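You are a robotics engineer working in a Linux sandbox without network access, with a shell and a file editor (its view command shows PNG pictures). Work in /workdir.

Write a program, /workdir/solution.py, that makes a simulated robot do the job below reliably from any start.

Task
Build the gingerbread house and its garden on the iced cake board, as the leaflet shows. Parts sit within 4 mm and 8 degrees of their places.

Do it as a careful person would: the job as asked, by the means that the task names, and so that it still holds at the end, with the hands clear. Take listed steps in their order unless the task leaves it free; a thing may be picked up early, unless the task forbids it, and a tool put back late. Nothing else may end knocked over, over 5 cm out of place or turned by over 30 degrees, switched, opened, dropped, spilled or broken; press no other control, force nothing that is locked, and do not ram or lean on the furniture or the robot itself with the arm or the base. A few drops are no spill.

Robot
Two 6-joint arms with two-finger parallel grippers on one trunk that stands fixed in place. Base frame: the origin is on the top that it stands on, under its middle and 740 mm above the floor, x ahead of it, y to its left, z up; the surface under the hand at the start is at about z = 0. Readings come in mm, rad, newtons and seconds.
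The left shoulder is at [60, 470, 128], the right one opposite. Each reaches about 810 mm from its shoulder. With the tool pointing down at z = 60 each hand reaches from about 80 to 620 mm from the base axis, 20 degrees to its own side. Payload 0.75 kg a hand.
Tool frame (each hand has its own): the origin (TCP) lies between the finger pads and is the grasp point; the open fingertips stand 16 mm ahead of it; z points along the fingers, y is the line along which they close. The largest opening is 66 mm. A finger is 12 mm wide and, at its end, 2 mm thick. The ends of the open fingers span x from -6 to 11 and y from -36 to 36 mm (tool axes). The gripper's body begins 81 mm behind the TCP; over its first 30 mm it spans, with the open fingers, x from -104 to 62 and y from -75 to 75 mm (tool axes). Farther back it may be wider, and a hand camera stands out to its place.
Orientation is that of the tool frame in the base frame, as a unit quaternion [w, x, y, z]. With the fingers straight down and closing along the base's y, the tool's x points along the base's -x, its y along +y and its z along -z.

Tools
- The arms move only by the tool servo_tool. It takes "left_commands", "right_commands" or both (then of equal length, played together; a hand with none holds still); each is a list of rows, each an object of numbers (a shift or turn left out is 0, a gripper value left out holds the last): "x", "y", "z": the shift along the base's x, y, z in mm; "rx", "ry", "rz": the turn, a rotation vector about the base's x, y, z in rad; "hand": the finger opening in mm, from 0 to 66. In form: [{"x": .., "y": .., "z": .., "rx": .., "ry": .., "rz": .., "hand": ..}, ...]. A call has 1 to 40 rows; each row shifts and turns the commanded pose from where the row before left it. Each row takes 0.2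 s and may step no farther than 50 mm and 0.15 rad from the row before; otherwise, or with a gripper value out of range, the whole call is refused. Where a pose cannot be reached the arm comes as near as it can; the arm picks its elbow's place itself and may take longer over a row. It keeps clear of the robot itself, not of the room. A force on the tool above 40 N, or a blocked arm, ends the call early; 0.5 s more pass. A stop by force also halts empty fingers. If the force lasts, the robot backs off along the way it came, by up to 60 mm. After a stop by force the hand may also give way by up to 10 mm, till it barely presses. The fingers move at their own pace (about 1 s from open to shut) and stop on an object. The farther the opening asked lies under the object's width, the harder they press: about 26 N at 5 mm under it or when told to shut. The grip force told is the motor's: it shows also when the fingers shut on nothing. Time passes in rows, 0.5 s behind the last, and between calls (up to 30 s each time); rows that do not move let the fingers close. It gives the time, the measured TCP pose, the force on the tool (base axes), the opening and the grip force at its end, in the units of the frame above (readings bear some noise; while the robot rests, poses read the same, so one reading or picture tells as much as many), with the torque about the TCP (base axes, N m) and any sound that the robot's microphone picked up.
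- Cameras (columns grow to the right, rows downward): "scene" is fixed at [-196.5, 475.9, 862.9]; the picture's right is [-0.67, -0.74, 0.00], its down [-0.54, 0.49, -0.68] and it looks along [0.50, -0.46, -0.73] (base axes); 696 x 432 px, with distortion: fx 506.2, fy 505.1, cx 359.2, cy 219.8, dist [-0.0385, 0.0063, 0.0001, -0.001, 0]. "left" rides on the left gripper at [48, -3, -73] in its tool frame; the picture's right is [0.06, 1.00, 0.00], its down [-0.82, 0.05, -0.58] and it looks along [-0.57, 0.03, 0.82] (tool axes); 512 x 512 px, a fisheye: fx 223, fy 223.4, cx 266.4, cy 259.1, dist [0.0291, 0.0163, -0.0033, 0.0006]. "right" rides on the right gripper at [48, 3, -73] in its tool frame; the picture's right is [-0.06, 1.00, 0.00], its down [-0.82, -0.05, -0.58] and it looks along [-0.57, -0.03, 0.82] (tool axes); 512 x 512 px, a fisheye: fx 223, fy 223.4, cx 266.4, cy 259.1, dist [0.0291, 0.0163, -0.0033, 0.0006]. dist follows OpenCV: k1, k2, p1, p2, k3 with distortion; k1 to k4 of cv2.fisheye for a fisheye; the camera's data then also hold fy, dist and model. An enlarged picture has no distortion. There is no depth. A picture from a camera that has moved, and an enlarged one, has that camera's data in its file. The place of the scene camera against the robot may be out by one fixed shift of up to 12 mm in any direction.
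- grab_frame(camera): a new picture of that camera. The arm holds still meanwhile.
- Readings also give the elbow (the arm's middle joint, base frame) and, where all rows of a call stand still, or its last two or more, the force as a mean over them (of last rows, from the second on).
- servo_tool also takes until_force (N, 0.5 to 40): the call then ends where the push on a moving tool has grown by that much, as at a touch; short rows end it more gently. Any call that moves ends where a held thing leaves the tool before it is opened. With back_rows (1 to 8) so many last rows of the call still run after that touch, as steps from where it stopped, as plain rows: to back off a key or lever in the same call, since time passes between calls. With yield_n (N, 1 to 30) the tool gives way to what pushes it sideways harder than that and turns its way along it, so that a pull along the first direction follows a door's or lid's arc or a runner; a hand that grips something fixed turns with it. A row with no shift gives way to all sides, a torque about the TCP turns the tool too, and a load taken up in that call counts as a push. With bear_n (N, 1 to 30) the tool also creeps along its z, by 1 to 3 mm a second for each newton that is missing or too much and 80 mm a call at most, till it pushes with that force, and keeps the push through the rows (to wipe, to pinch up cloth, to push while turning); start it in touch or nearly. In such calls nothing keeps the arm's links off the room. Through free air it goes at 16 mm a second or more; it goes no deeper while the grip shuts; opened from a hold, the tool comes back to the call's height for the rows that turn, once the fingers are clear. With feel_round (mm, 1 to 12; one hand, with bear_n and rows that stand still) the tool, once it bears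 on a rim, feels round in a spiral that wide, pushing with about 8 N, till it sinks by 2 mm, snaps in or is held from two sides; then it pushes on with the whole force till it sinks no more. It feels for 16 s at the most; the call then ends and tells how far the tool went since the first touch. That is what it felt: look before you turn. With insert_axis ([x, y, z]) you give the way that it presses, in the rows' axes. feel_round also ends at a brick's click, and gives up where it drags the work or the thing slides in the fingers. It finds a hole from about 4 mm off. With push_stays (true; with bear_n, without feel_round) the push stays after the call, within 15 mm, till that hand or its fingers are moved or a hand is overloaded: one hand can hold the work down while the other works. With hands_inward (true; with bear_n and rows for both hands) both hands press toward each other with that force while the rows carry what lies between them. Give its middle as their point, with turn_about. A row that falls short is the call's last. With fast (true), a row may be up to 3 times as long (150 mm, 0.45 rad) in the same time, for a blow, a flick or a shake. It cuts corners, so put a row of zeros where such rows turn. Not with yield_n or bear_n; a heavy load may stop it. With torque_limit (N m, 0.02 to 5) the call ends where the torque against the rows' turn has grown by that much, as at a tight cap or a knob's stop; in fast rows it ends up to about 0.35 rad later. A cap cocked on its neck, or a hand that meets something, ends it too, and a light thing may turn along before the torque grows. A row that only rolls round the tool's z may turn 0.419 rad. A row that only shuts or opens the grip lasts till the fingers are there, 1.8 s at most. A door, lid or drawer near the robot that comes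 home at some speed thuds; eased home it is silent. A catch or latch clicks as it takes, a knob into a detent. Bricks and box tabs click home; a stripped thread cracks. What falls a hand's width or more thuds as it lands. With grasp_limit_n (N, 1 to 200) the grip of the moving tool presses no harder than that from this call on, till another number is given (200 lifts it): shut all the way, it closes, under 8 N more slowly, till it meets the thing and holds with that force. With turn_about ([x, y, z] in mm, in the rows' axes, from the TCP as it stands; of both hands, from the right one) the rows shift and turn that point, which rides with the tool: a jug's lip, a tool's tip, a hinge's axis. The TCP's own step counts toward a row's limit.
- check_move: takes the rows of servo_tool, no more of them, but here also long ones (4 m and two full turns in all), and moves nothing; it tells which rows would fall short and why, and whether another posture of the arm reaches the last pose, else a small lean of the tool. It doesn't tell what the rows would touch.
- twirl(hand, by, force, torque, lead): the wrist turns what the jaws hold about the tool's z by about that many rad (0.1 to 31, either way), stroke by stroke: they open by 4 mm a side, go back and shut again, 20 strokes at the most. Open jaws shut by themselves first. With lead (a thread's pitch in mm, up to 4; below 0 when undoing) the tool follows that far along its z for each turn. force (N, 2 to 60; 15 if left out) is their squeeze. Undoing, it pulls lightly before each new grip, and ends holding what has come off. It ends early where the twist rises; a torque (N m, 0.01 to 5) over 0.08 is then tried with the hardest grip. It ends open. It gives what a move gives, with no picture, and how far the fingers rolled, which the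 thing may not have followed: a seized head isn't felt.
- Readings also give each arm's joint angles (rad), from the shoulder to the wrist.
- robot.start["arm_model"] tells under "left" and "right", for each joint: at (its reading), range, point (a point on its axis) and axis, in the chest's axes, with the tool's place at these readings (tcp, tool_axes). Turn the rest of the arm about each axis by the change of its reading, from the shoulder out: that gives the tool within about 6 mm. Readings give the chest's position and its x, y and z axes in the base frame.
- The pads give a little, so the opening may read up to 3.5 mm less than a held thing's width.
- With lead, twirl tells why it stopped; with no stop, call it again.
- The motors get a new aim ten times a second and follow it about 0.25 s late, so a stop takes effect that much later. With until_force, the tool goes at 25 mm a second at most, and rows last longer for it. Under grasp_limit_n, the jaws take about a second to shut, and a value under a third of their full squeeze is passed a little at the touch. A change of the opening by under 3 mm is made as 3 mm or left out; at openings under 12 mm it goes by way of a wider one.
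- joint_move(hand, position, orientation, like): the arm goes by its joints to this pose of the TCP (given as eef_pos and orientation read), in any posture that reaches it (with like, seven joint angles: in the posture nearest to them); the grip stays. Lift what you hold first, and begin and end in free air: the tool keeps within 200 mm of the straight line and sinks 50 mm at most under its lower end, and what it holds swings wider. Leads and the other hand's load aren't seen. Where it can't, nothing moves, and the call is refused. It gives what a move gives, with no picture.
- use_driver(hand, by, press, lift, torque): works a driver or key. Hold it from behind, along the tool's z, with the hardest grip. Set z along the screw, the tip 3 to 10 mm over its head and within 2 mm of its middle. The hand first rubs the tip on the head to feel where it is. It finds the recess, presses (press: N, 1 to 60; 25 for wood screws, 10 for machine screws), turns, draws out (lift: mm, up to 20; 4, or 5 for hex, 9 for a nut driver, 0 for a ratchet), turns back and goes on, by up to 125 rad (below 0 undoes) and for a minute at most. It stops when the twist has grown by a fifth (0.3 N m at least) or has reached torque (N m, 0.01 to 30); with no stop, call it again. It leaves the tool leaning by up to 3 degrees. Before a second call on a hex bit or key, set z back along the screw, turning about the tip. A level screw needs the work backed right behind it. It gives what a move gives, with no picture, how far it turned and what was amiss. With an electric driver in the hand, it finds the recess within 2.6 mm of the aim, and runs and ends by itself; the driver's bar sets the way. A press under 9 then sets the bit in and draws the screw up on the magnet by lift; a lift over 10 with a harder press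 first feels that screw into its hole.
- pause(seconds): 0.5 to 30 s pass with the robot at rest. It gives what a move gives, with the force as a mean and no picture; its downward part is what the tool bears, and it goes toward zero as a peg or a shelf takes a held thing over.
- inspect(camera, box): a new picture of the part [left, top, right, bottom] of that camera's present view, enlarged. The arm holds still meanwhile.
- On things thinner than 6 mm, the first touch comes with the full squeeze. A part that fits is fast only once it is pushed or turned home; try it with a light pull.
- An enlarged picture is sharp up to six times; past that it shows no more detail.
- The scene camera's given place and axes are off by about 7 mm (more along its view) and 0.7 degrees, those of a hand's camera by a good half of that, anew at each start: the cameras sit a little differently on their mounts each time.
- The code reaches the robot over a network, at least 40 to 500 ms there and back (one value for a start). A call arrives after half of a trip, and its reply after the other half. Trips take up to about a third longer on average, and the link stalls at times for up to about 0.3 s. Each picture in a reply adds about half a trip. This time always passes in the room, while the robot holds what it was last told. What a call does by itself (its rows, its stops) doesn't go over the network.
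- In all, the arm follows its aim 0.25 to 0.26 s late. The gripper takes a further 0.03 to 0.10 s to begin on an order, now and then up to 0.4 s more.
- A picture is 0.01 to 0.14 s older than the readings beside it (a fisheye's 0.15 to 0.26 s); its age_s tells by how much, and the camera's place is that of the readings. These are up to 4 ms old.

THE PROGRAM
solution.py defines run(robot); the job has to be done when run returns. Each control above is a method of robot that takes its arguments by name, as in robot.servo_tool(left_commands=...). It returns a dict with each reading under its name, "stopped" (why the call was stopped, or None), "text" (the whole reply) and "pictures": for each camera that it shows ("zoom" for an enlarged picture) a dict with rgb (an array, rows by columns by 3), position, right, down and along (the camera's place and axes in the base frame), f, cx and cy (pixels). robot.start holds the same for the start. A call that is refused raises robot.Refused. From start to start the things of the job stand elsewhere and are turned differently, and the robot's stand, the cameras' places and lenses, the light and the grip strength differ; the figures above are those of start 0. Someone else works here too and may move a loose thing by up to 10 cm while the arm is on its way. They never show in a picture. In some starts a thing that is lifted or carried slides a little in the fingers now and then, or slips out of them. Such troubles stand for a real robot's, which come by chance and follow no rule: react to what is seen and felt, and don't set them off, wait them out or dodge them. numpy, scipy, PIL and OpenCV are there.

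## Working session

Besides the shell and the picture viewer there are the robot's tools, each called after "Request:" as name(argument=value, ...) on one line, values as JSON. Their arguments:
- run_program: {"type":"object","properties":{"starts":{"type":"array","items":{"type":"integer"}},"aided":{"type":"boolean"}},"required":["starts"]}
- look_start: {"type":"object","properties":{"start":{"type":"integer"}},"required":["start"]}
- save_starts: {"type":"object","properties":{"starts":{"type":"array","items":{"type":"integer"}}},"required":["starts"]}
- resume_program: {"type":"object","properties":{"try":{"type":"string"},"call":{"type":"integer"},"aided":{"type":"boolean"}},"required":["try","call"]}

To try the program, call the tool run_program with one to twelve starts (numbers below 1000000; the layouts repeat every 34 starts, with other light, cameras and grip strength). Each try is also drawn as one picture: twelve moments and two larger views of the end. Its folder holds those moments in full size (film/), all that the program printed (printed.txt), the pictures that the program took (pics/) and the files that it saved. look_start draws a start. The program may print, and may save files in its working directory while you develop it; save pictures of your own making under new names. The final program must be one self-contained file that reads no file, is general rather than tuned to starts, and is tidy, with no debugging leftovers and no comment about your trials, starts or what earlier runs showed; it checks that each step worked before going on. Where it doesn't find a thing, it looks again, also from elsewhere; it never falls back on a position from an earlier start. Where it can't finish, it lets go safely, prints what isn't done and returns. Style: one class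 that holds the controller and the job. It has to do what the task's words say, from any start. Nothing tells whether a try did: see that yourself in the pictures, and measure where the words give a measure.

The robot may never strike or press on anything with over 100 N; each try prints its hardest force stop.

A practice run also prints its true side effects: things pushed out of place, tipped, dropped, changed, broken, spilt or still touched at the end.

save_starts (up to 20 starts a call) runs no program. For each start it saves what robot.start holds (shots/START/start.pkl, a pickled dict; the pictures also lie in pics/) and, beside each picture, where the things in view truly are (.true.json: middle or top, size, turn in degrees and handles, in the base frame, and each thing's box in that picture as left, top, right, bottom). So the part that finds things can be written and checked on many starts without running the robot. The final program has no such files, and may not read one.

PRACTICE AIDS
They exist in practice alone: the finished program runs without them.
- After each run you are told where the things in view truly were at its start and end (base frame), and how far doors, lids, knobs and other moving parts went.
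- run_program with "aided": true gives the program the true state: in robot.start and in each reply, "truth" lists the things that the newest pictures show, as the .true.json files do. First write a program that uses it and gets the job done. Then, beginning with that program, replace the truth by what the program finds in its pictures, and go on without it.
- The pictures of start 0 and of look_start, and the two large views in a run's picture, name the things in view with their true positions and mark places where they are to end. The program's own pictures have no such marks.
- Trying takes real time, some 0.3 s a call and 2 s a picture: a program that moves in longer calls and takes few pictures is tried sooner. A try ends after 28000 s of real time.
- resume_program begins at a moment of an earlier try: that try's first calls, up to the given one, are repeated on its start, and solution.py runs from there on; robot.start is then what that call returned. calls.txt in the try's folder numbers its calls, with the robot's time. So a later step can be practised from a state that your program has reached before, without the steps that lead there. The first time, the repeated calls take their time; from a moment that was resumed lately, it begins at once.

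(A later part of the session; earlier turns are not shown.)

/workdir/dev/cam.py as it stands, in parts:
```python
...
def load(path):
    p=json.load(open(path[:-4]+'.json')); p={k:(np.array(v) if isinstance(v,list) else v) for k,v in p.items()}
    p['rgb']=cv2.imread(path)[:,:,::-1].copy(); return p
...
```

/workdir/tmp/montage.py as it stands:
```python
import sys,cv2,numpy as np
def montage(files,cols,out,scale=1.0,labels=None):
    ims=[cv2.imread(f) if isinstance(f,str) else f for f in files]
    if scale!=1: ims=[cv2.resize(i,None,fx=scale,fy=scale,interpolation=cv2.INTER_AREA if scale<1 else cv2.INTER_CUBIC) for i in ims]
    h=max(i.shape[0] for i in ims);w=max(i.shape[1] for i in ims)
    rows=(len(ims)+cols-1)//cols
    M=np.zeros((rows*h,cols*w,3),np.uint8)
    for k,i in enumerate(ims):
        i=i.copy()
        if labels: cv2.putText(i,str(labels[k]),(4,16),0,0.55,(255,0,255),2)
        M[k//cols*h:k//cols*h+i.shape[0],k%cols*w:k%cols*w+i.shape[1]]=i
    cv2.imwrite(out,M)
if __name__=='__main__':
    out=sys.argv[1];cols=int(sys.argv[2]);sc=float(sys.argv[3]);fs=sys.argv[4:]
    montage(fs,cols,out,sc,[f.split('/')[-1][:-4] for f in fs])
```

View /workdir/tmp/a.png

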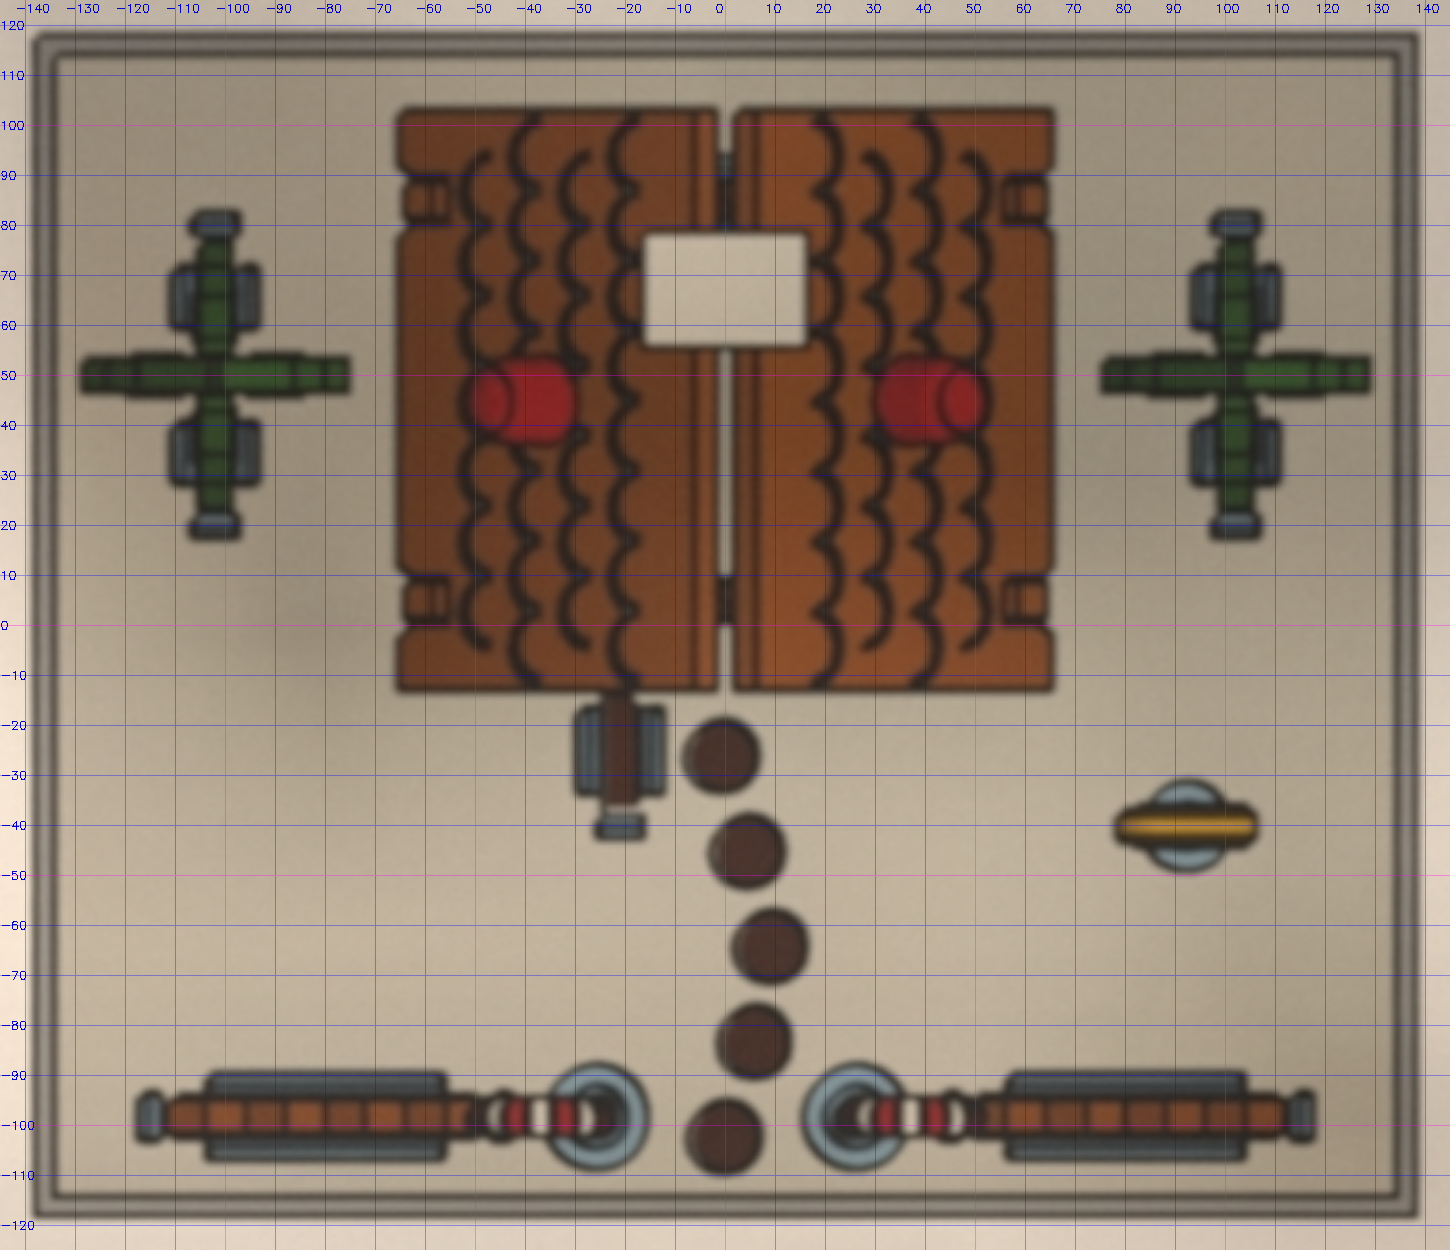

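```bash
mkdir -p /workdir/src; cd /workdir
cat > src/geo.py <<'E'
import numpy as np
import cv2
from types import SimpleNamespace as Record
from scipy.spatial import ConvexHull
from scipy.spatial.transform import Rotation


# ---------------------------------------------------------------- poses

def unit(v):
    v = np.asarray(v, float)
    return v / np.maximum(np.linalg.norm(v, axis=-1, keepdims=True), 1e-12)


def turn(vector):
    """Rotation matrix of a rotation vector."""
    return cv2.Rodrigues(np.asarray(vector, float).reshape(3, 1))[0]


def turn_vector(matrix):
    return Rotation.from_matrix(matrix[:3, :3]).as_rotvec()


def pose(x=0.0, y=0.0, z=0.0, yaw=0.0, pitch=0.0, roll=0.0):
    """A shift in mm and turns in degrees about z, then the new y, then the new x."""
    T = np.eye(4)
    T[:3, :3] = Rotation.from_euler('ZYX', [yaw, pitch, roll], degrees=True).as_matrix()
    T[:3, 3] = x, y, z
    return T


def frame(position, axes):
    T = np.eye(4)
    T[:3, :3], T[:3, 3] = axes, position
    return T


def inverse(T):
    return frame(-T[:3, :3].T @ T[:3, 3], T[:3, :3].T)


def carry(T, points):
    return np.asarray(points, float) @ T[:3, :3].T + T[:3, 3]


def nudged(T, step):
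    """T shifted by step[:3] and turned about its origin by step[3:], both in the outer axes."""
    return frame(T[:3, 3] + step[:3], turn(step[3:]) @ T[:3, :3])


def gap(A, B):
    """The step that nudges A to B."""
    return np.r_[B[:3, 3] - A[:3, 3], turn_vector(B[:3, :3] @ A[:3, :3].T)]


def heading(T):
    return np.degrees(np.arctan2(T[1, 0], T[0, 0]))


def spread(*values):
    """Standard deviations of a pose: three in mm and three in degrees (or one of each)."""
    values = np.repeat(values, 6 // len(values)).astype(float)
    return np.r_[values[:3], np.radians(values[3:])]


# ---------------------------------------------------------------- solids

def solid(*groups):
    """A rigid body from groups of (colour, list of point sets); each point set spans a convex piece."""
    pieces, edges = [], []
    for colour, clouds in groups:
        for cloud in clouds:
            cloud = np.asarray(cloud, float)
            hull = ConvexHull(cloud)
            planes = hull.equations[np.unique(hull.equations.round(4) + 0.0, axis=0, return_index=True)[1]]
            middle = (cloud.min(0) + cloud.max(0)) / 2
            for face, corners in enumerate(hull.simplices):
                for k, other in enumerate(hull.neighbors[face]):
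                    a, b = hull.equations[face, :3], hull.equations[other, :3]
                    if other > face and a @ b < 0.9999:
                        edges.append((*cloud[np.delete(corners, k)], a, b, [len(pieces)] * 3))
            pieces.append((planes, middle, np.linalg.norm(cloud - middle, axis=1).max(), colour, cloud))
    planes = np.tile([0.0, 0.0, 0.0, -1.0], (len(pieces), max(len(p[0]) for p in pieces), 1))
    for k, piece in enumerate(pieces):
        planes[k, :len(piece[0])] = piece[0]
    edges = np.array(edges)
    return Record(planes=planes, middles=np.array([p[1] for p in pieces]), radii=np.array([p[2] for p in pieces]),
                  colours=np.array([p[3] for p in pieces]), clouds=[p[4] for p in pieces],
                  corners=np.vstack([p[4] for p in pieces]), edges=edges[:, :4], owners=edges[:, 4, 0].astype(int))


def plate(outline, thickness, y=0.0):
    """A convex outline in x and z, made thick along y."""
    return np.array([(x, y + side * thickness / 2, z) for x, z in outline for side in (-1, 1)], float)


def block(xs, ys, zs):
    return np.array([(x, y, z) for x in xs for y in ys for z in zs], float)


def lathe(rings, x=0.0, y=0.0, sides=20):
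    """A round piece about the z axis from (radius, height) pairs."""
    angles = np.arange(sides) * 2 * np.pi / sides
    return np.array([(x + r * np.cos(a), y + r * np.sin(a), z) for r, z in rings for a in angles])


def mirrored(clouds):
    return [np.asarray(cloud, float) * [side, 1, 1] for cloud in clouds for side in (1, -1)]


def cast(body, T, origin, rays):
    """Distance along each unit ray to the body at pose T (inf where it misses), and the piece that it meets."""
    start, rays = (origin - T[:3, 3]) @ T[:3, :3], rays @ T[:3, :3]
    offsets = body.middles - start
    along = rays @ offsets.T
    ray, piece = np.nonzero(((offsets ** 2).sum(1) - along ** 2 < body.radii ** 2) & (along > -body.radii))
    depth, met = np.full(len(rays), np.inf), np.zeros(len(rays), int)
    if len(ray):
        height = (body.planes[:, :, :3] @ start + body.planes[:, :, 3])[piece]
        rate = np.einsum('npk,nk->np', body.planes[piece, :, :3], rays[ray])
        rate[rate == 0] = 1e-12
        crossing = -height / rate
        enter = np.where(rate < 0, crossing, 0.0).max(1).clip(0)
        hit = np.nonzero(enter < np.where(rate > 0, crossing, np.inf).min(1))[0]
        hit = hit[np.argsort(-enter[hit])]
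        depth[ray[hit]], met[ray[hit]] = enter[hit], piece[hit]
    return depth, met


def rim(body, T, eye, step):
    """Points on the outlines of the body's pieces as seen from eye; step is their spacing as an angle.

    Gives the points, the outward directions (both in the body's frame) and their pieces."""
    eye = (eye - T[:3, 3]) @ T[:3, :3]
    a, b, first, second = body.edges.transpose(1, 0, 2)
    sight = unit((a + b) / 2 - eye)
    on = np.nonzero((first * sight).sum(1) * (second * sight).sum(1) < 0)[0]
    size = np.linalg.norm(np.cross(unit(a[on] - eye), unit(b[on] - eye)), axis=1) / step
    counts = np.floor(size + (on * 0.618) % 1).astype(int)
    edge = np.repeat(on, counts)
    share = (np.arange(len(edge)) - np.repeat(np.cumsum(counts) - counts, counts) + 0.5) / np.repeat(counts, counts)
    points = a[edge] + share[:, None] * (b - a)[edge]
    out = unit(np.cross((b - a)[edge], points - eye))
    out *= np.sign((out * (first + second)[edge]).sum(1))[:, None]
    return points, out, body.owners[edge]


# ---------------------------------------------------------------- cameras

def project(view, points):
    """Pixels of points that are given in the camera's frame."""
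    x, y, z = np.moveaxis(points, -1, 0)
    k = view.dist
    if view.model == 'fisheye':
        r = np.maximum(np.hypot(x, y), 1e-9)
        t = np.arctan2(r, z)
        t2 = np.minimum(t * t, 2.5)
        scale = t * (1 + t2 * (k[0] + t2 * (k[1] + t2 * (k[2] + t2 * k[3])))) / r
        x, y = x * scale, y * scale
    else:
        z = np.maximum(z, 1e-3)
        x, y = x / z, y / z
        if view.model == 'radial':
            r2 = np.minimum(x * x + y * y, 2.0)
            scale = 1 + r2 * (k[0] + r2 * (k[1] + r2 * k[4]))
            x, y = (x * scale + 2 * k[2] * x * y + k[3] * (r2 + 2 * x * x),
                    y * scale + 2 * k[3] * x * y + k[2] * (r2 + 2 * y * y))
    return np.stack([view.f * x + view.cx, view.fy * y + view.cy], -1)


def unproject(view, pixels):
    """Unit rays of pixels, in the camera's frame."""
    pixels = np.asarray(pixels, float).reshape(-1, 1, 2)
    K = np.array([[view.f, 0, view.cx], [0, view.fy, view.cy], [0, 0, 1]])
    undo = cv2.fisheye.undistortPoints if view.model == 'fisheye' else cv2.undistortPoints
    return unit(np.c_[undo(pixels, K, view.dist)[:, 0], np.ones(len(pixels))])


def sample(image, pixels):
    """The image's values at pixels, interpolated; NaN outside of it."""
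    flat = np.clip(pixels, -9, 9999).reshape(-1, 2).astype(np.float32)
    count = len(flat)
    flat = np.vstack([flat, np.zeros((1024 - count % 1024, 2), np.float32)]).reshape(-1, 1024, 2)
    values = cv2.remap(image, flat, None, cv2.INTER_LINEAR, borderMode=cv2.BORDER_CONSTANT, borderValue=(np.nan,) * 4)
    return values.reshape((-1,) + image.shape[2:])[:count].reshape(pixels.shape[:-1] + image.shape[2:])
E
cat > dev/colors.py <<'E'
import sys,cv2,numpy as np
import matplotlib
E
python3 -c "import matplotlib" ; python3 -c "import numba"; python3 -c "import torch"; python3 --version; rm dev/colors.py
cd dev; python3 - <<'E'
import cv2,numpy as np,sys
sys.path.insert(0,'../tmp')
from montage import *
ims=[]
for i in range(20):
    im=cv2.imread(f'../shots/{i}/pics/000_{"left" if i not in (0,17) else "right"}.png')
    ims.append(im[0:300,60:460])
montage(ims,5,'../tmp/a.png',1,list(range(20)))
E
```

```text
Python 3.13.15Traceback (most recent call last):
  File "<string>", line 1, in <module>
    import matplotlib
ModuleNotFoundError: No module named 'matplotlib'
Traceback (most recent call last):
  File "<string>", line 1, in <module>
    import numba
ModuleNotFoundError: No module named 'numba'
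Traceback (most recent call last):
  File "<string>", line 1, in <module>
    import torch
ModuleNotFoundError: No module named 'torch'
```

View /workdir/tmp/a.png

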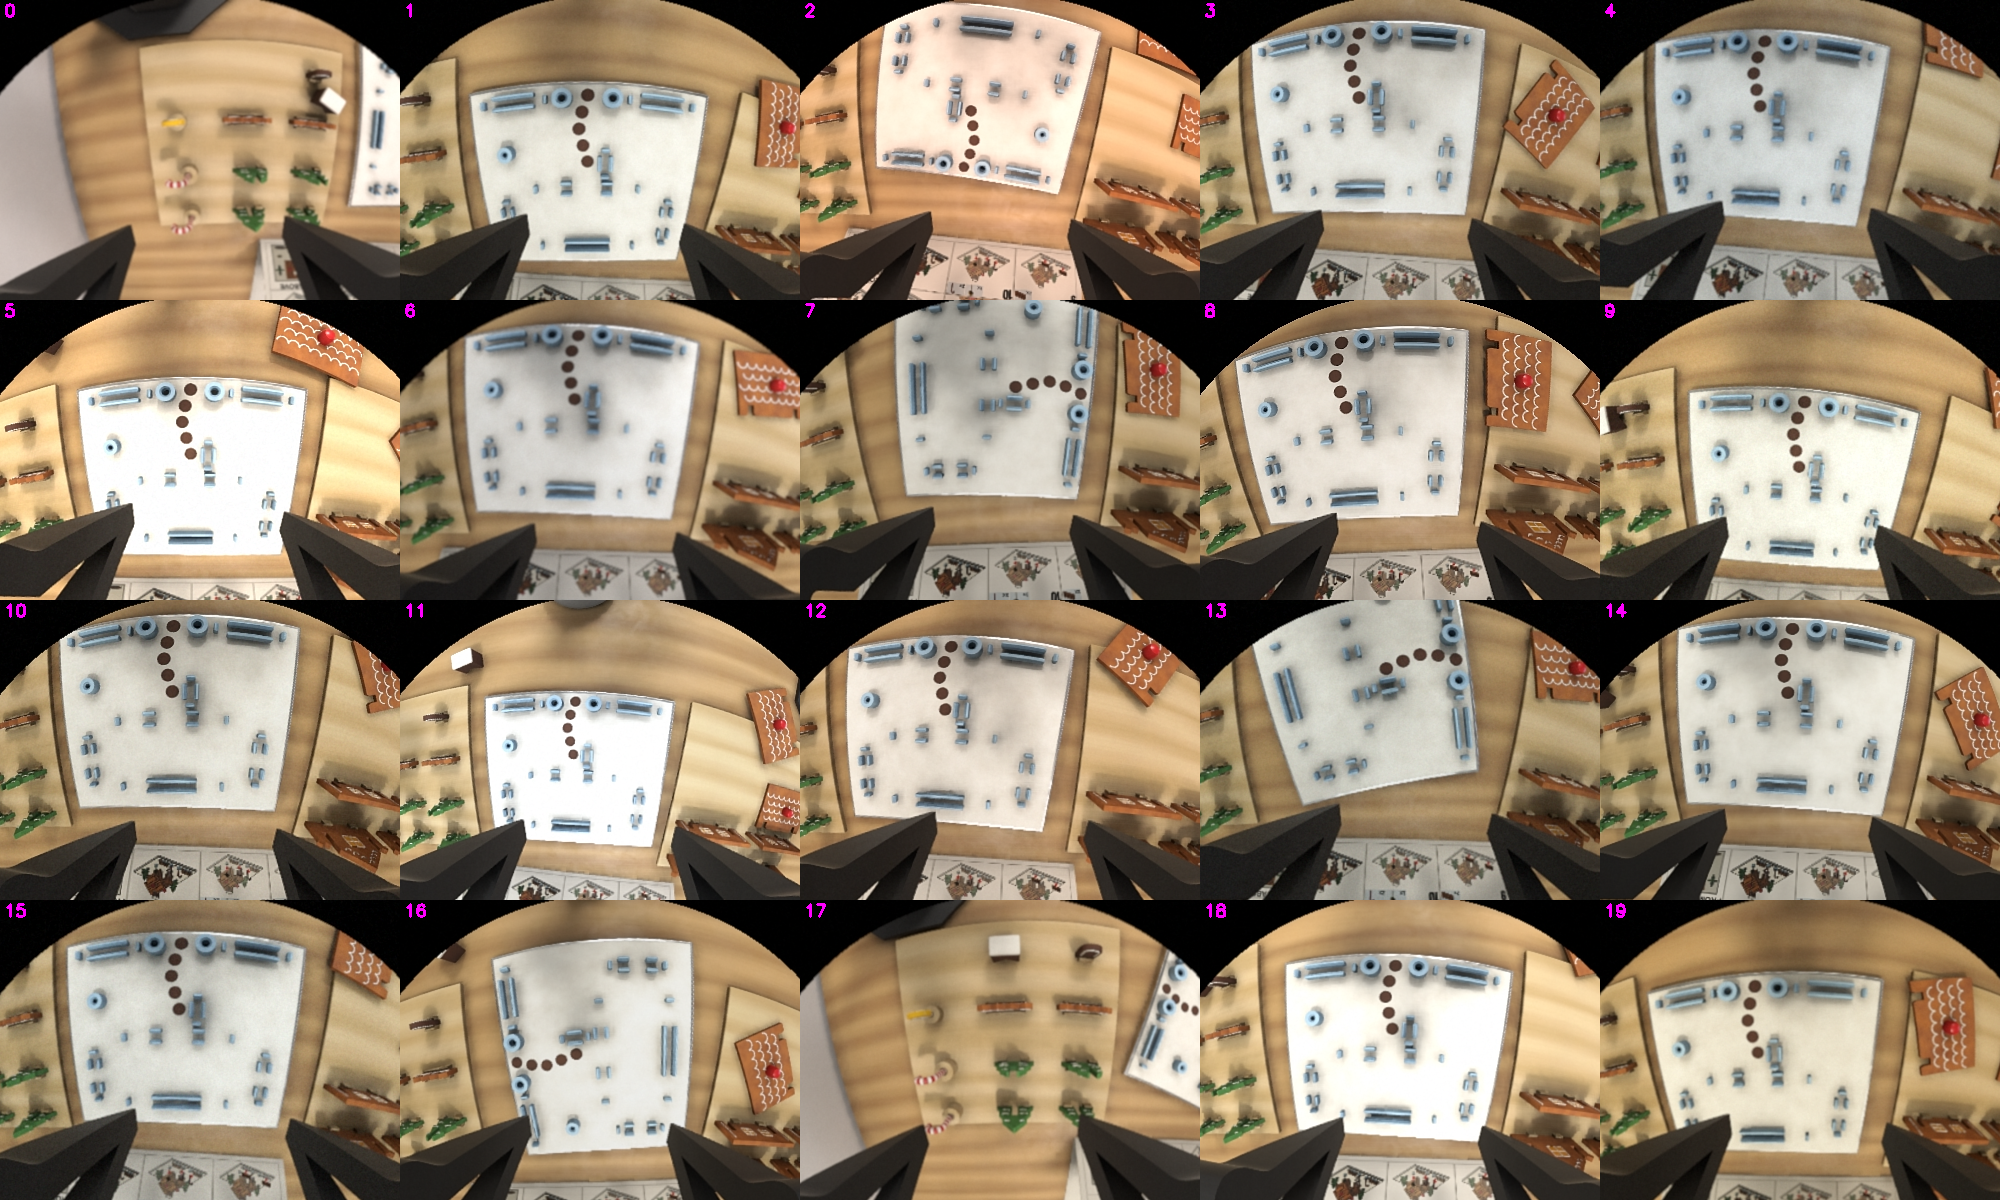

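```bash
cd /workdir; ls . src dev tmp runs; wc -l src/geo.py; cat runs/005_start0/printed.txt | cut -c1-230 | head -24; cat runs/005_start0/pics/009_zoom.json
```

```text
.:
dev
pics
runs
shots
solution.py
src
start0
tmp

dev:
cam.py
explib.py

runs:
002_start1
003_start0
004_start0
005_start0

src:
geo.py

tmp:
a.png
b.png
m0.png
m1.png
montage.py
185 src/geo.py
right cmd [ 445.83 -258.    139.47] err [-1.73 -0.9   3.23] [-0.14 -0.24  0.08] F [0.8, 0.1, 5.1] w 66.1 None [ 0.66  0.03  0.    1.94 -0.53  0.75  0.97]
right cmd [ 330. -300.  300.] err [ 2.5  1.6 -7.7] [-1.03  0.57  0.  ] F [-0.8, 1.3, -6.6] w 66.1 None [ 0.57 -0.09  0.    1.46 -0.01  1.79  0.56]
right cmd [266.93 -53.28 183.86] err [ 1.07 -3.02 -1.66] [-0.04 -0.29 -0.41] F [-6.5, -14.6, -5.3] w 66.1 None [1.09 0.41 0.   1.15 0.03 1.64 0.57]
right cmd [266.93 -53.28 230.  ] err [ 0.97 -1.52 -1.1 ] [-0.01 -0.4  -0.19] F [-6.3, -16.3, -8.5] w 66.1 None [1.09 0.43 0.   0.96 0.03 1.8  0.57]
right cmd [ 304.25 -180.03  146.01] err [-0.45 -0.77  3.79] [ 0.71 -0.04  0.33] F [-0.4, 1.8, 3.6] w 66.1 None [ 0.52 -0.01  0.    2.02  0.81  1.11 -1.74]
right cmd [ 304.25 -180.03  230.  ] err [  0.85  -0.87 -10.2 ] [-0.53  2.44  0.2 ] F [1.0, 0.9, -7.0] w 66.1 None [ 0.52 -0.06  0.    1.83  0.73  1.32 -1.52]
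right cmd [ 201.78 -134.14  125.22] err [ 0.42 -1.46  4.48] [ 0.81 -0.19  0.23] F [1.7, 0.0, 3.9] w 66.1 None [ 1.31 -0.26  0.    2.37 -0.63  0.43  0.9 ]
right cmd [ 201.78 -134.14  230.  ] err [  0.72  -1.16 -10.6 ] [-1.04  0.04  0.1 ] F [0.6, 1.8, -7.4] w 66.1 None [ 1.31 -0.36  0.    2.12 -0.37  0.78  0.58]
right cmd [ 261.42 -213.03  121.8 ] err [-0.82 -0.67  4.5 ] [ 0.61 -0.16  0.32] F [-0.2, 1.9, 4.1] w 66.1 None [ 0.46 -0.24  0.    2.48  1.2   0.84 -1.93]
right cmd [ 261.42 -213.03  230.  ] err [-0.32 -1.17 -7.6 ] [-0.06  1.69  0.22] F [1.1, 3.9, -6.4] w 66.1 None [ 0.46 -0.4   0.    2.24  0.94  1.06 -1.47]
right cmd [ 330. -300.  300.] err [-1.8 -0.5  0.3] [ 0.23 -0.34  0.46] F [-9.1, -4.0, -8.9] w 66.1 None [ 0.56 -0.12  0.    1.46  0.    1.79  0.56]
left cmd [261.5   85.52 267.76] err [-1.2   3.78 -0.36] [-0.25  0.44  0.37] F [-6.3, 8.5, -4.6] w 66.1 None [ 0.89 -0.14  0.    1.77  0.53  0.96 -0.83]
left cmd [261.5   85.52 147.76] err [-1.6   0.88  5.74] [-0.79  0.14  0.05] F [1.1, -0.3, 5.8] w 66.1 None [ 0.9  -0.04  0.    2.06  0.77  0.64 -1.17]
left cmd [261.5   85.52 230.  ] err [ -0.8   -0.12 -13.9 ] [1.02 1.74 0.32] F [1.2, -0.1, -8.4] w 66.1 None [ 0.9  -0.09  0.    1.88  0.58  0.85 -0.92]
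left cmd [182.01  52.08 252.25] err [-0.91  3.12 -0.65] [ 0.06 -0.16  0.11] F [0.8, 11.5, -5.7] w 66.1 None [ 1.46 -0.17  0.    1.88 -0.53  0.8   0.79]
left cmd [182.01  52.08 132.25] err [-0.71 -0.28  5.45] [-0.68 -0.31  0.36] F [0.0, -1.4, 5.3] w 66.1 None [ 1.46 -0.04  0.    2.14 -0.91  0.49  1.25]
left cmd [182.01  52.08 230.  ] err [ -0.71   0.32 -15.2 ] [ 1.84 -0.06  0.24] F [1.4, -0.8, -7.9] w 66.1 None [ 1.46 -0.13  0.    1.94 -0.58  0.73  0.85]
left cmd [330. 300. 300.] err [-2.2  0.   2.3] [ 0.34 -0.57  0.  ] F [-9.5, 5.8, -9.2] w 66.1 None [ 0.57 -0.12  0.    1.46 -0.01  1.8   0.57]
left cmd [333.16 342.   123.23] err [-1.96  1.2  -0.53] [0.68 0.18 0.48] F [7.7, -7.0, 1.0] w 66.1 None [ 0.72 -0.41  0.    2.5  -0.75  0.67  1.24]
left cmd [333.16 198.   123.23] err [-3.06  4.8   1.27] [ 0.4  -0.69 -0.1 ] F [-3.4, 9.8, -1.7] w 66.1 None [ 1.08 -0.05  0.    2.15 -0.83  0.87  1.57]
left cmd [310.25 342.    85.47] err [-2.15  1.5   0.73] [ 0.83 -0.32  0.01] F [7.1, -9.7, -1.6] w 66.1 None [ 0.75 -0.38  0.    2.57 -0.72  0.62  1.28]
left cmd [252.3  342.   114.36] err [-4.3   2.    3.24] [ 0.32 -0.59 -0.18] F [-9.1, 3.3, -3.0] w 66.1 None [ 0.45 -0.13  0.    2.15  0.15  1.47  0.41]
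left cmd [197.32 324.59  80.04] err [-1.92 -0.39  3.56] [ 0.31 -0.66  0.28] F [5.0, -6.6, 0.0] w 66.1 None [ 1.22 -0.43  0.    2.55 -0.45  1.07  1.8 ]
left cmd [330. 300. 300.] err [-2.   0.9  0.8] [ 0.46 -0.57  0.34] F [-9.6, 5.9, -10.2] w 66.1 None [ 0.57 -0.12  0.    1.46 -0.01  1.79  0.57]
{"position": [229.4, -74.9, 258.4], "right": [-0.4482, 0.8939, -0.0067], "down": [0.7607, 0.3853, 0.5224], "along": [0.4696, 0.2291, -0.8526], "f": 883.1, "cx": 177.5, "cy": 366.6, "age_s": 0.174}
```

```bash
cd /workdir; cat > src/vision.py <<'E'
from geo import *

# ---------------------------------------------------------------- pictures

BLUE, WHITE, GINGER, COCOA, GREEN, RED, YELLOW, STRIPED, BLACK, WOOD, OTHER = range(11)


def as_view(picture, tint=(1.0, 1.0, 1.0)):
    """A picture with its camera's lens and its pose as it was read, with the colour cast taken out."""
    axes = np.stack([picture['right'], picture['down'], picture['along']], 1)
    u, _, v = np.linalg.svd(axes)
    model = picture.get('model', 'pinhole')
    return Record(raw=np.asarray(picture['rgb']), rgb=np.asarray(picture['rgb'], np.float32) / np.float32(tint),
                  read=frame(picture['position'], u @ v), model=model, f=float(picture['f']),
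                  fy=float(picture.get('fy', picture['f'])), cx=float(picture['cx']), cy=float(picture['cy']),
                  dist=np.array(picture.get('dist', [0.0] * 5), float), masks={})


def ramp(values, low, high):
    return np.clip((values - low) / (high - low), 0, 1)


def likeness(view, colour):
    """How much each pixel looks like one of the kit's colours, from 0 to 1."""
    if colour not in view.masks:
        r, g, b = np.moveaxis(cv2.GaussianBlur(view.rgb, (0, 0), 0.8) + 6, -1, 0)
        warm, deep, top = np.log(r / g), np.log(g / b), np.maximum(r, g)
        view.masks[colour] = {
            BLUE: lambda: ramp(-warm - deep, 0.09, 0.22) * ramp(b, 35, 50),
            WHITE: lambda: ramp(np.abs(warm + deep), 0.36, 0.2) * ramp(np.abs(warm), 0.2, 0.1) * ramp(g, 70, 100),
            GINGER: lambda: ramp(warm, 0.33, 0.48) * ramp(deep, 0.05, 0.2),
            COCOA: lambda: ramp(warm, 0.14, 0.28) * ramp(top, 150, 115) * ramp(warm - deep, -0.08, 0.06),
            GREEN: lambda: ramp(-warm, 0.03, 0.2) * ramp(deep, 0.1, 0.25),
            RED: lambda: ramp(warm - 1.5 * deep.clip(0), 0.3, 0.6) * ramp(r, 50, 70),
            YELLOW: lambda: ramp(deep, 0.7, 1.0) * ramp(warm, 0.55, 0.42),
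            STRIPED: lambda: ramp(deep, 0.24, 0.12) * ramp(top, 50, 70),
            BLACK: lambda: ramp(top, 85, 60) * ramp(np.abs(warm), 0.22, 0.14) * ramp(np.abs(deep), 0.3, 0.2),
            WOOD: lambda: ramp(deep, 0.12, 0.24) * ramp(warm, -0.05, 0.03) * ramp(warm, 0.45, 0.33),
        }[colour]().astype(np.float32)
    return view.masks[colour]


def first_met(things, origin, rays):
    """Depth, colour and thing's number of what each ray meets first."""
    depth, colour, which = np.full(len(rays), np.inf), np.full(len(rays), OTHER), np.full(len(rays), -1)
    for k, thing in enumerate(things):
        d, piece = cast(thing.body, thing.T, origin, rays)
        nearer = d < depth
        depth[nearer], colour[nearer], which[nearer] = d[nearer], thing.body.colours[piece[nearer]], k
    return depth, colour, which


def outline(view, thing, things, spacing=4.0, margin=2.5):
    """Points on the visible outline of a thing, with their outward directions and the colours on both sides."""
    eye = view.T[:3, 3]
    points, out, piece = rim(thing.body, thing.T, eye, spacing / view.f)
    world = carry(thing.T, points)
    local = carry(inverse(view.T), world)
    pixels = project(view, local)
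    reach = np.linalg.norm(local, axis=1)
    height, width = view.rgb.shape[:2]
    keep = (local[:, 2] > 0.4 * reach) & (pixels > 3).all(1) & (pixels < [width - 4, height - 4]).all(1)
    keep &= thing.body.colours[piece] != OTHER
    points, out, piece, world, reach = points[keep], out[keep], piece[keep], world[keep], reach[keep]
    aside = out @ thing.T[:3, :3].T * (reach / view.f)[:, None]
    rays = unit(np.vstack([world, world - margin * aside, world + 0.3 * aside, world + margin * aside]) - eye)
    depth, colour, which = (a.reshape(4, -1) for a in first_met(things, eye, rays))
    own = thing.body.colours[piece]
    keep = (depth[0] > reach - 0.6) & (colour[1] == own) & (colour[2] == colour[3]) & (depth[2:].min(0) > reach - 3)
    keep &= (colour[2] != own) | (depth[2] > reach + 6)
    return Record(view=view, thing=thing, points=points[keep], out=out[keep], inside=own[keep], outside=colour[2][keep])


def in_picture(rim_points, T_view=None, T_thing=None):
    """Pixels and outward normals of an outline's points."""
    view = rim_points.view
    T = inverse(view.T if T_view is None else T_view) @ (rim_points.thing.T if T_thing is None else T_thing)
    local = carry(T, rim_points.points)
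    pixels = project(view, local)
    along = project(view, local + 0.1 * unit(np.cross(local, rim_points.out @ T[:3, :3].T))) - pixels
    normals = unit(along[:, ::-1] * [1, -1])
    outward = project(view, local + 0.1 * rim_points.out @ T[:3, :3].T) - pixels
    return pixels, normals * np.sign((normals * outward).sum(1))[:, None]


def find_edges(line, reach):
    """Looks along each outline point's normal, up to reach pixels, for the edge of its colour."""
    view, half = line.view, 3
    pixels, normals = in_picture(line)
    count = len(pixels)
    steps = np.arange(-reach - 2 * half, reach + 2 * half + 1)
    path = pixels[:, None] + steps[:, None] * normals[:, None]
    across = 1.2 * (normals[:, ::-1] * [1, -1])[:, None]
    rgb = sum(sample(view.rgb, path + k * across) for k in (-1, 0, 1)) / 3
    like = np.zeros(path.shape[:2], np.float32)
    for colour in np.unique(line.inside):
        like[line.inside == colour] = sample(likeness(view, colour), path[line.inside == colour])
    dark = sample(likeness(view, BLACK), path)

    def sides(values):
        inner = sum(values[:, half - k:values.shape[1] - half - k] for k in range(1, half + 1)) / half
        return inner, sum(values[:, half + k:values.shape[1] - half + k] for k in range(1, half + 1)) / half

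    inner, outer = sides(like)
    mix = rgb - 0.6 * rgb.mean(-1, keepdims=True)
    before, after = sides(mix)
    contrast = np.linalg.norm(before - after, axis=-1)
    same = (line.inside == line.outside)[:, None]
    score = np.where(same, np.minimum(inner, outer) * ramp(contrast, 2, 14), inner - outer)
    score = np.nan_to_num(score * np.where((line.outside == BLACK)[:, None], 1, 1 - sides(dark)[1]))[:, half:-half]
    offsets = steps[2 * half:-2 * half]
    best = np.argmax(score * np.exp(-0.5 * (offsets / (reach + 1.0)) ** 2), axis=1)
    rows = np.arange(count)
    way = unit((before - after)[rows, best + half])
    slope = np.nan_to_num(-np.gradient((mix * way[:, None]).sum(-1), axis=1)).clip(0)
    slope = cv2.GaussianBlur(slope, (5, 1), 0.9) if count else slope
    near = best[:, None] + 2 * half + np.arange(-2, 3)
    peak = near[rows, np.argmax(slope[rows[:, None], near], axis=1)]
    left, middle, right = (slope[rows, peak + k] for k in (-1, 0, 1))
    bend = 2 * middle - left - right
    line.found = (score[rows, best] > 0.35) & (middle >= left) & (middle >= right) & (bend > 1e-3)
    line.offsets = steps[peak] + 0.5 * (right - left) / np.maximum(bend, 1e-3)
    line.targets, line.normals = pixels + line.offsets[:, None] * normals, normals
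    return line
E
cat > dev/dv.py <<'E'
import sys,os,json,glob,time,pickle
sys.path[:0]=['/workdir/src','/workdir/tmp','/workdir/dev']
from vision import *
from montage import montage
import cam
np.set_printoptions(precision=2,suppress=True,linewidth=170)
def lview(path,tint=(1,1,1)):
    v=as_view(cam.load(path),tint); v.T=v.read.copy(); v.path=path; return v
def draw(view,lines,s=2,edges=True):
    im=cv2.resize(view.raw[:,:,::-1],None,fx=s,fy=s,interpolation=cv2.INTER_CUBIC)
    for l in lines:
        if l.view is not view or not len(l.points): continue
        px,n=in_picture(l)
        for k,p in enumerate(px):
            ok=hasattr(l,'found') and l.found[k]
            q=tuple(np.round(((p+.5)*s-.5)*16).astype(int))
            if ok and edges: cv2.line(im,q,tuple(np.round(((l.targets[k]+.5)*s-.5)*16).astype(int)),(0,255,255),1,cv2.LINE_AA,4)
            cv2.circle(im,q,16,(0,200,0) if ok else (255,0,255),-1,cv2.LINE_AA,4)
    return im
E
cat > dev/boardfit.py <<'E'
from dv import *
P0=dict(z0=12,h=12,w=4,g=4.5,ch=2,ct=1,cb=1,fl=48,fe=33,sw=10,gl=64,ge=59,dl=14,dx=26,tl=14,tx=15.5,te=28,ol=18,oe=13,oy=-24,ox=-21,
   cr=10,chh=18,lr=8.75,lh=16,dr=7.5,dz=0.5,ix=135,iy=115,d0=0,d1=4.5,d2=9,d3=5.7,d4=0,dy0=-26,ddy=-19,gy0=5,gy1=85,trx=102,try_=50,fx=80,fy=-98,cx=26,lx=92,ly=-40,bz=9,se=0.0)
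def board(p):
    p=Record(**p)
    def rail(x,y,yaw,off,L):
        prof=[(off,0),(off+p.w,0),(off+p.w,p.h-p.cb),(off+p.w-p.ct,p.h),(off+p.ch,p.h),(off,p.h-p.ch*1.5)]
        return carry(pose(x,y,p.z0,yaw),plate(prof,L))
    def pair(x,y,yaw,L): return [rail(x,y,yaw+a,p.g,L) for a in (90,-90)]
    def stops(x,y,yaw,e): return [rail(x,y,yaw+a,e,p.sw) for a in (0,180)]
    blue=pair(0,p.gy1,0,p.gl)+stops(0,p.gy1,0,p.ge)+stops(0,p.gy0,0,p.ge)+pair(p.ox,p.oy,90,p.ol)+stops(p.ox,p.oy,90,p.oe)
    for s in (1,-1):
        blue+=pair(s*p.dx,p.gy0,0,p.dl)+pair(s*p.fx,p.fy,0,p.fl)+stops(s*p.fx,p.fy,0,p.fe)+stops(s*p.trx,p.try_,90,p.te)
        for t in (1,-1): blue+=pair(s*p.trx,p.try_+t*p.tx,90,p.tl)
        blue.append(lathe([(p.cr,p.z0),(p.cr,p.z0+p.chh)],s*p.cx,p.fy))
    blue.append(lathe([(p.lr,p.z0),(p.lr,p.z0+p.lh)],p.lx,p.ly))
    dots=[lathe([(p.dr,p.z0-1),(p.dr,p.z0+p.dz)],x,p.dy0+k*p.ddy) for k,x in enumerate((p.d0,p.d1,p.d2,p.d3,p.d4))]
    return solid((BLUE,blue),(COCOA,dots),(WHITE,[block((-138,138),(-118,118),(0,p.bz))]),(WHITE,[block((-p.ix,p.ix),(-p.iy,p.iy),(1,p.z0))]))
if __name__=='__main__':
    B=Record(body=board(P0),T=pose(264,-55,0,-174))
    ims=[]
    for k in ('007_right','008_zoom','010_zoom','019_zoom','029_zoom','049_zoom'):
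        v=lview(f'../runs/005_start0/pics/{k}.png',(1.04,1,0.95)); t=time.time()
        l=outline(v,B,[B]); find_edges(l,10); print(time.time()-t,len(l.points))
        ims.append(draw(v,[l],1,False))
    montage(ims,3,'../tmp/a.png')
E
cd dev; python3 boardfit.py
```

```text
0.03388357162475586 603
0.026616573333740234 723
0.018894433975219727 545
0.030447006225585938 707
0.022261619567871094 582
0.02134847640991211 711
```

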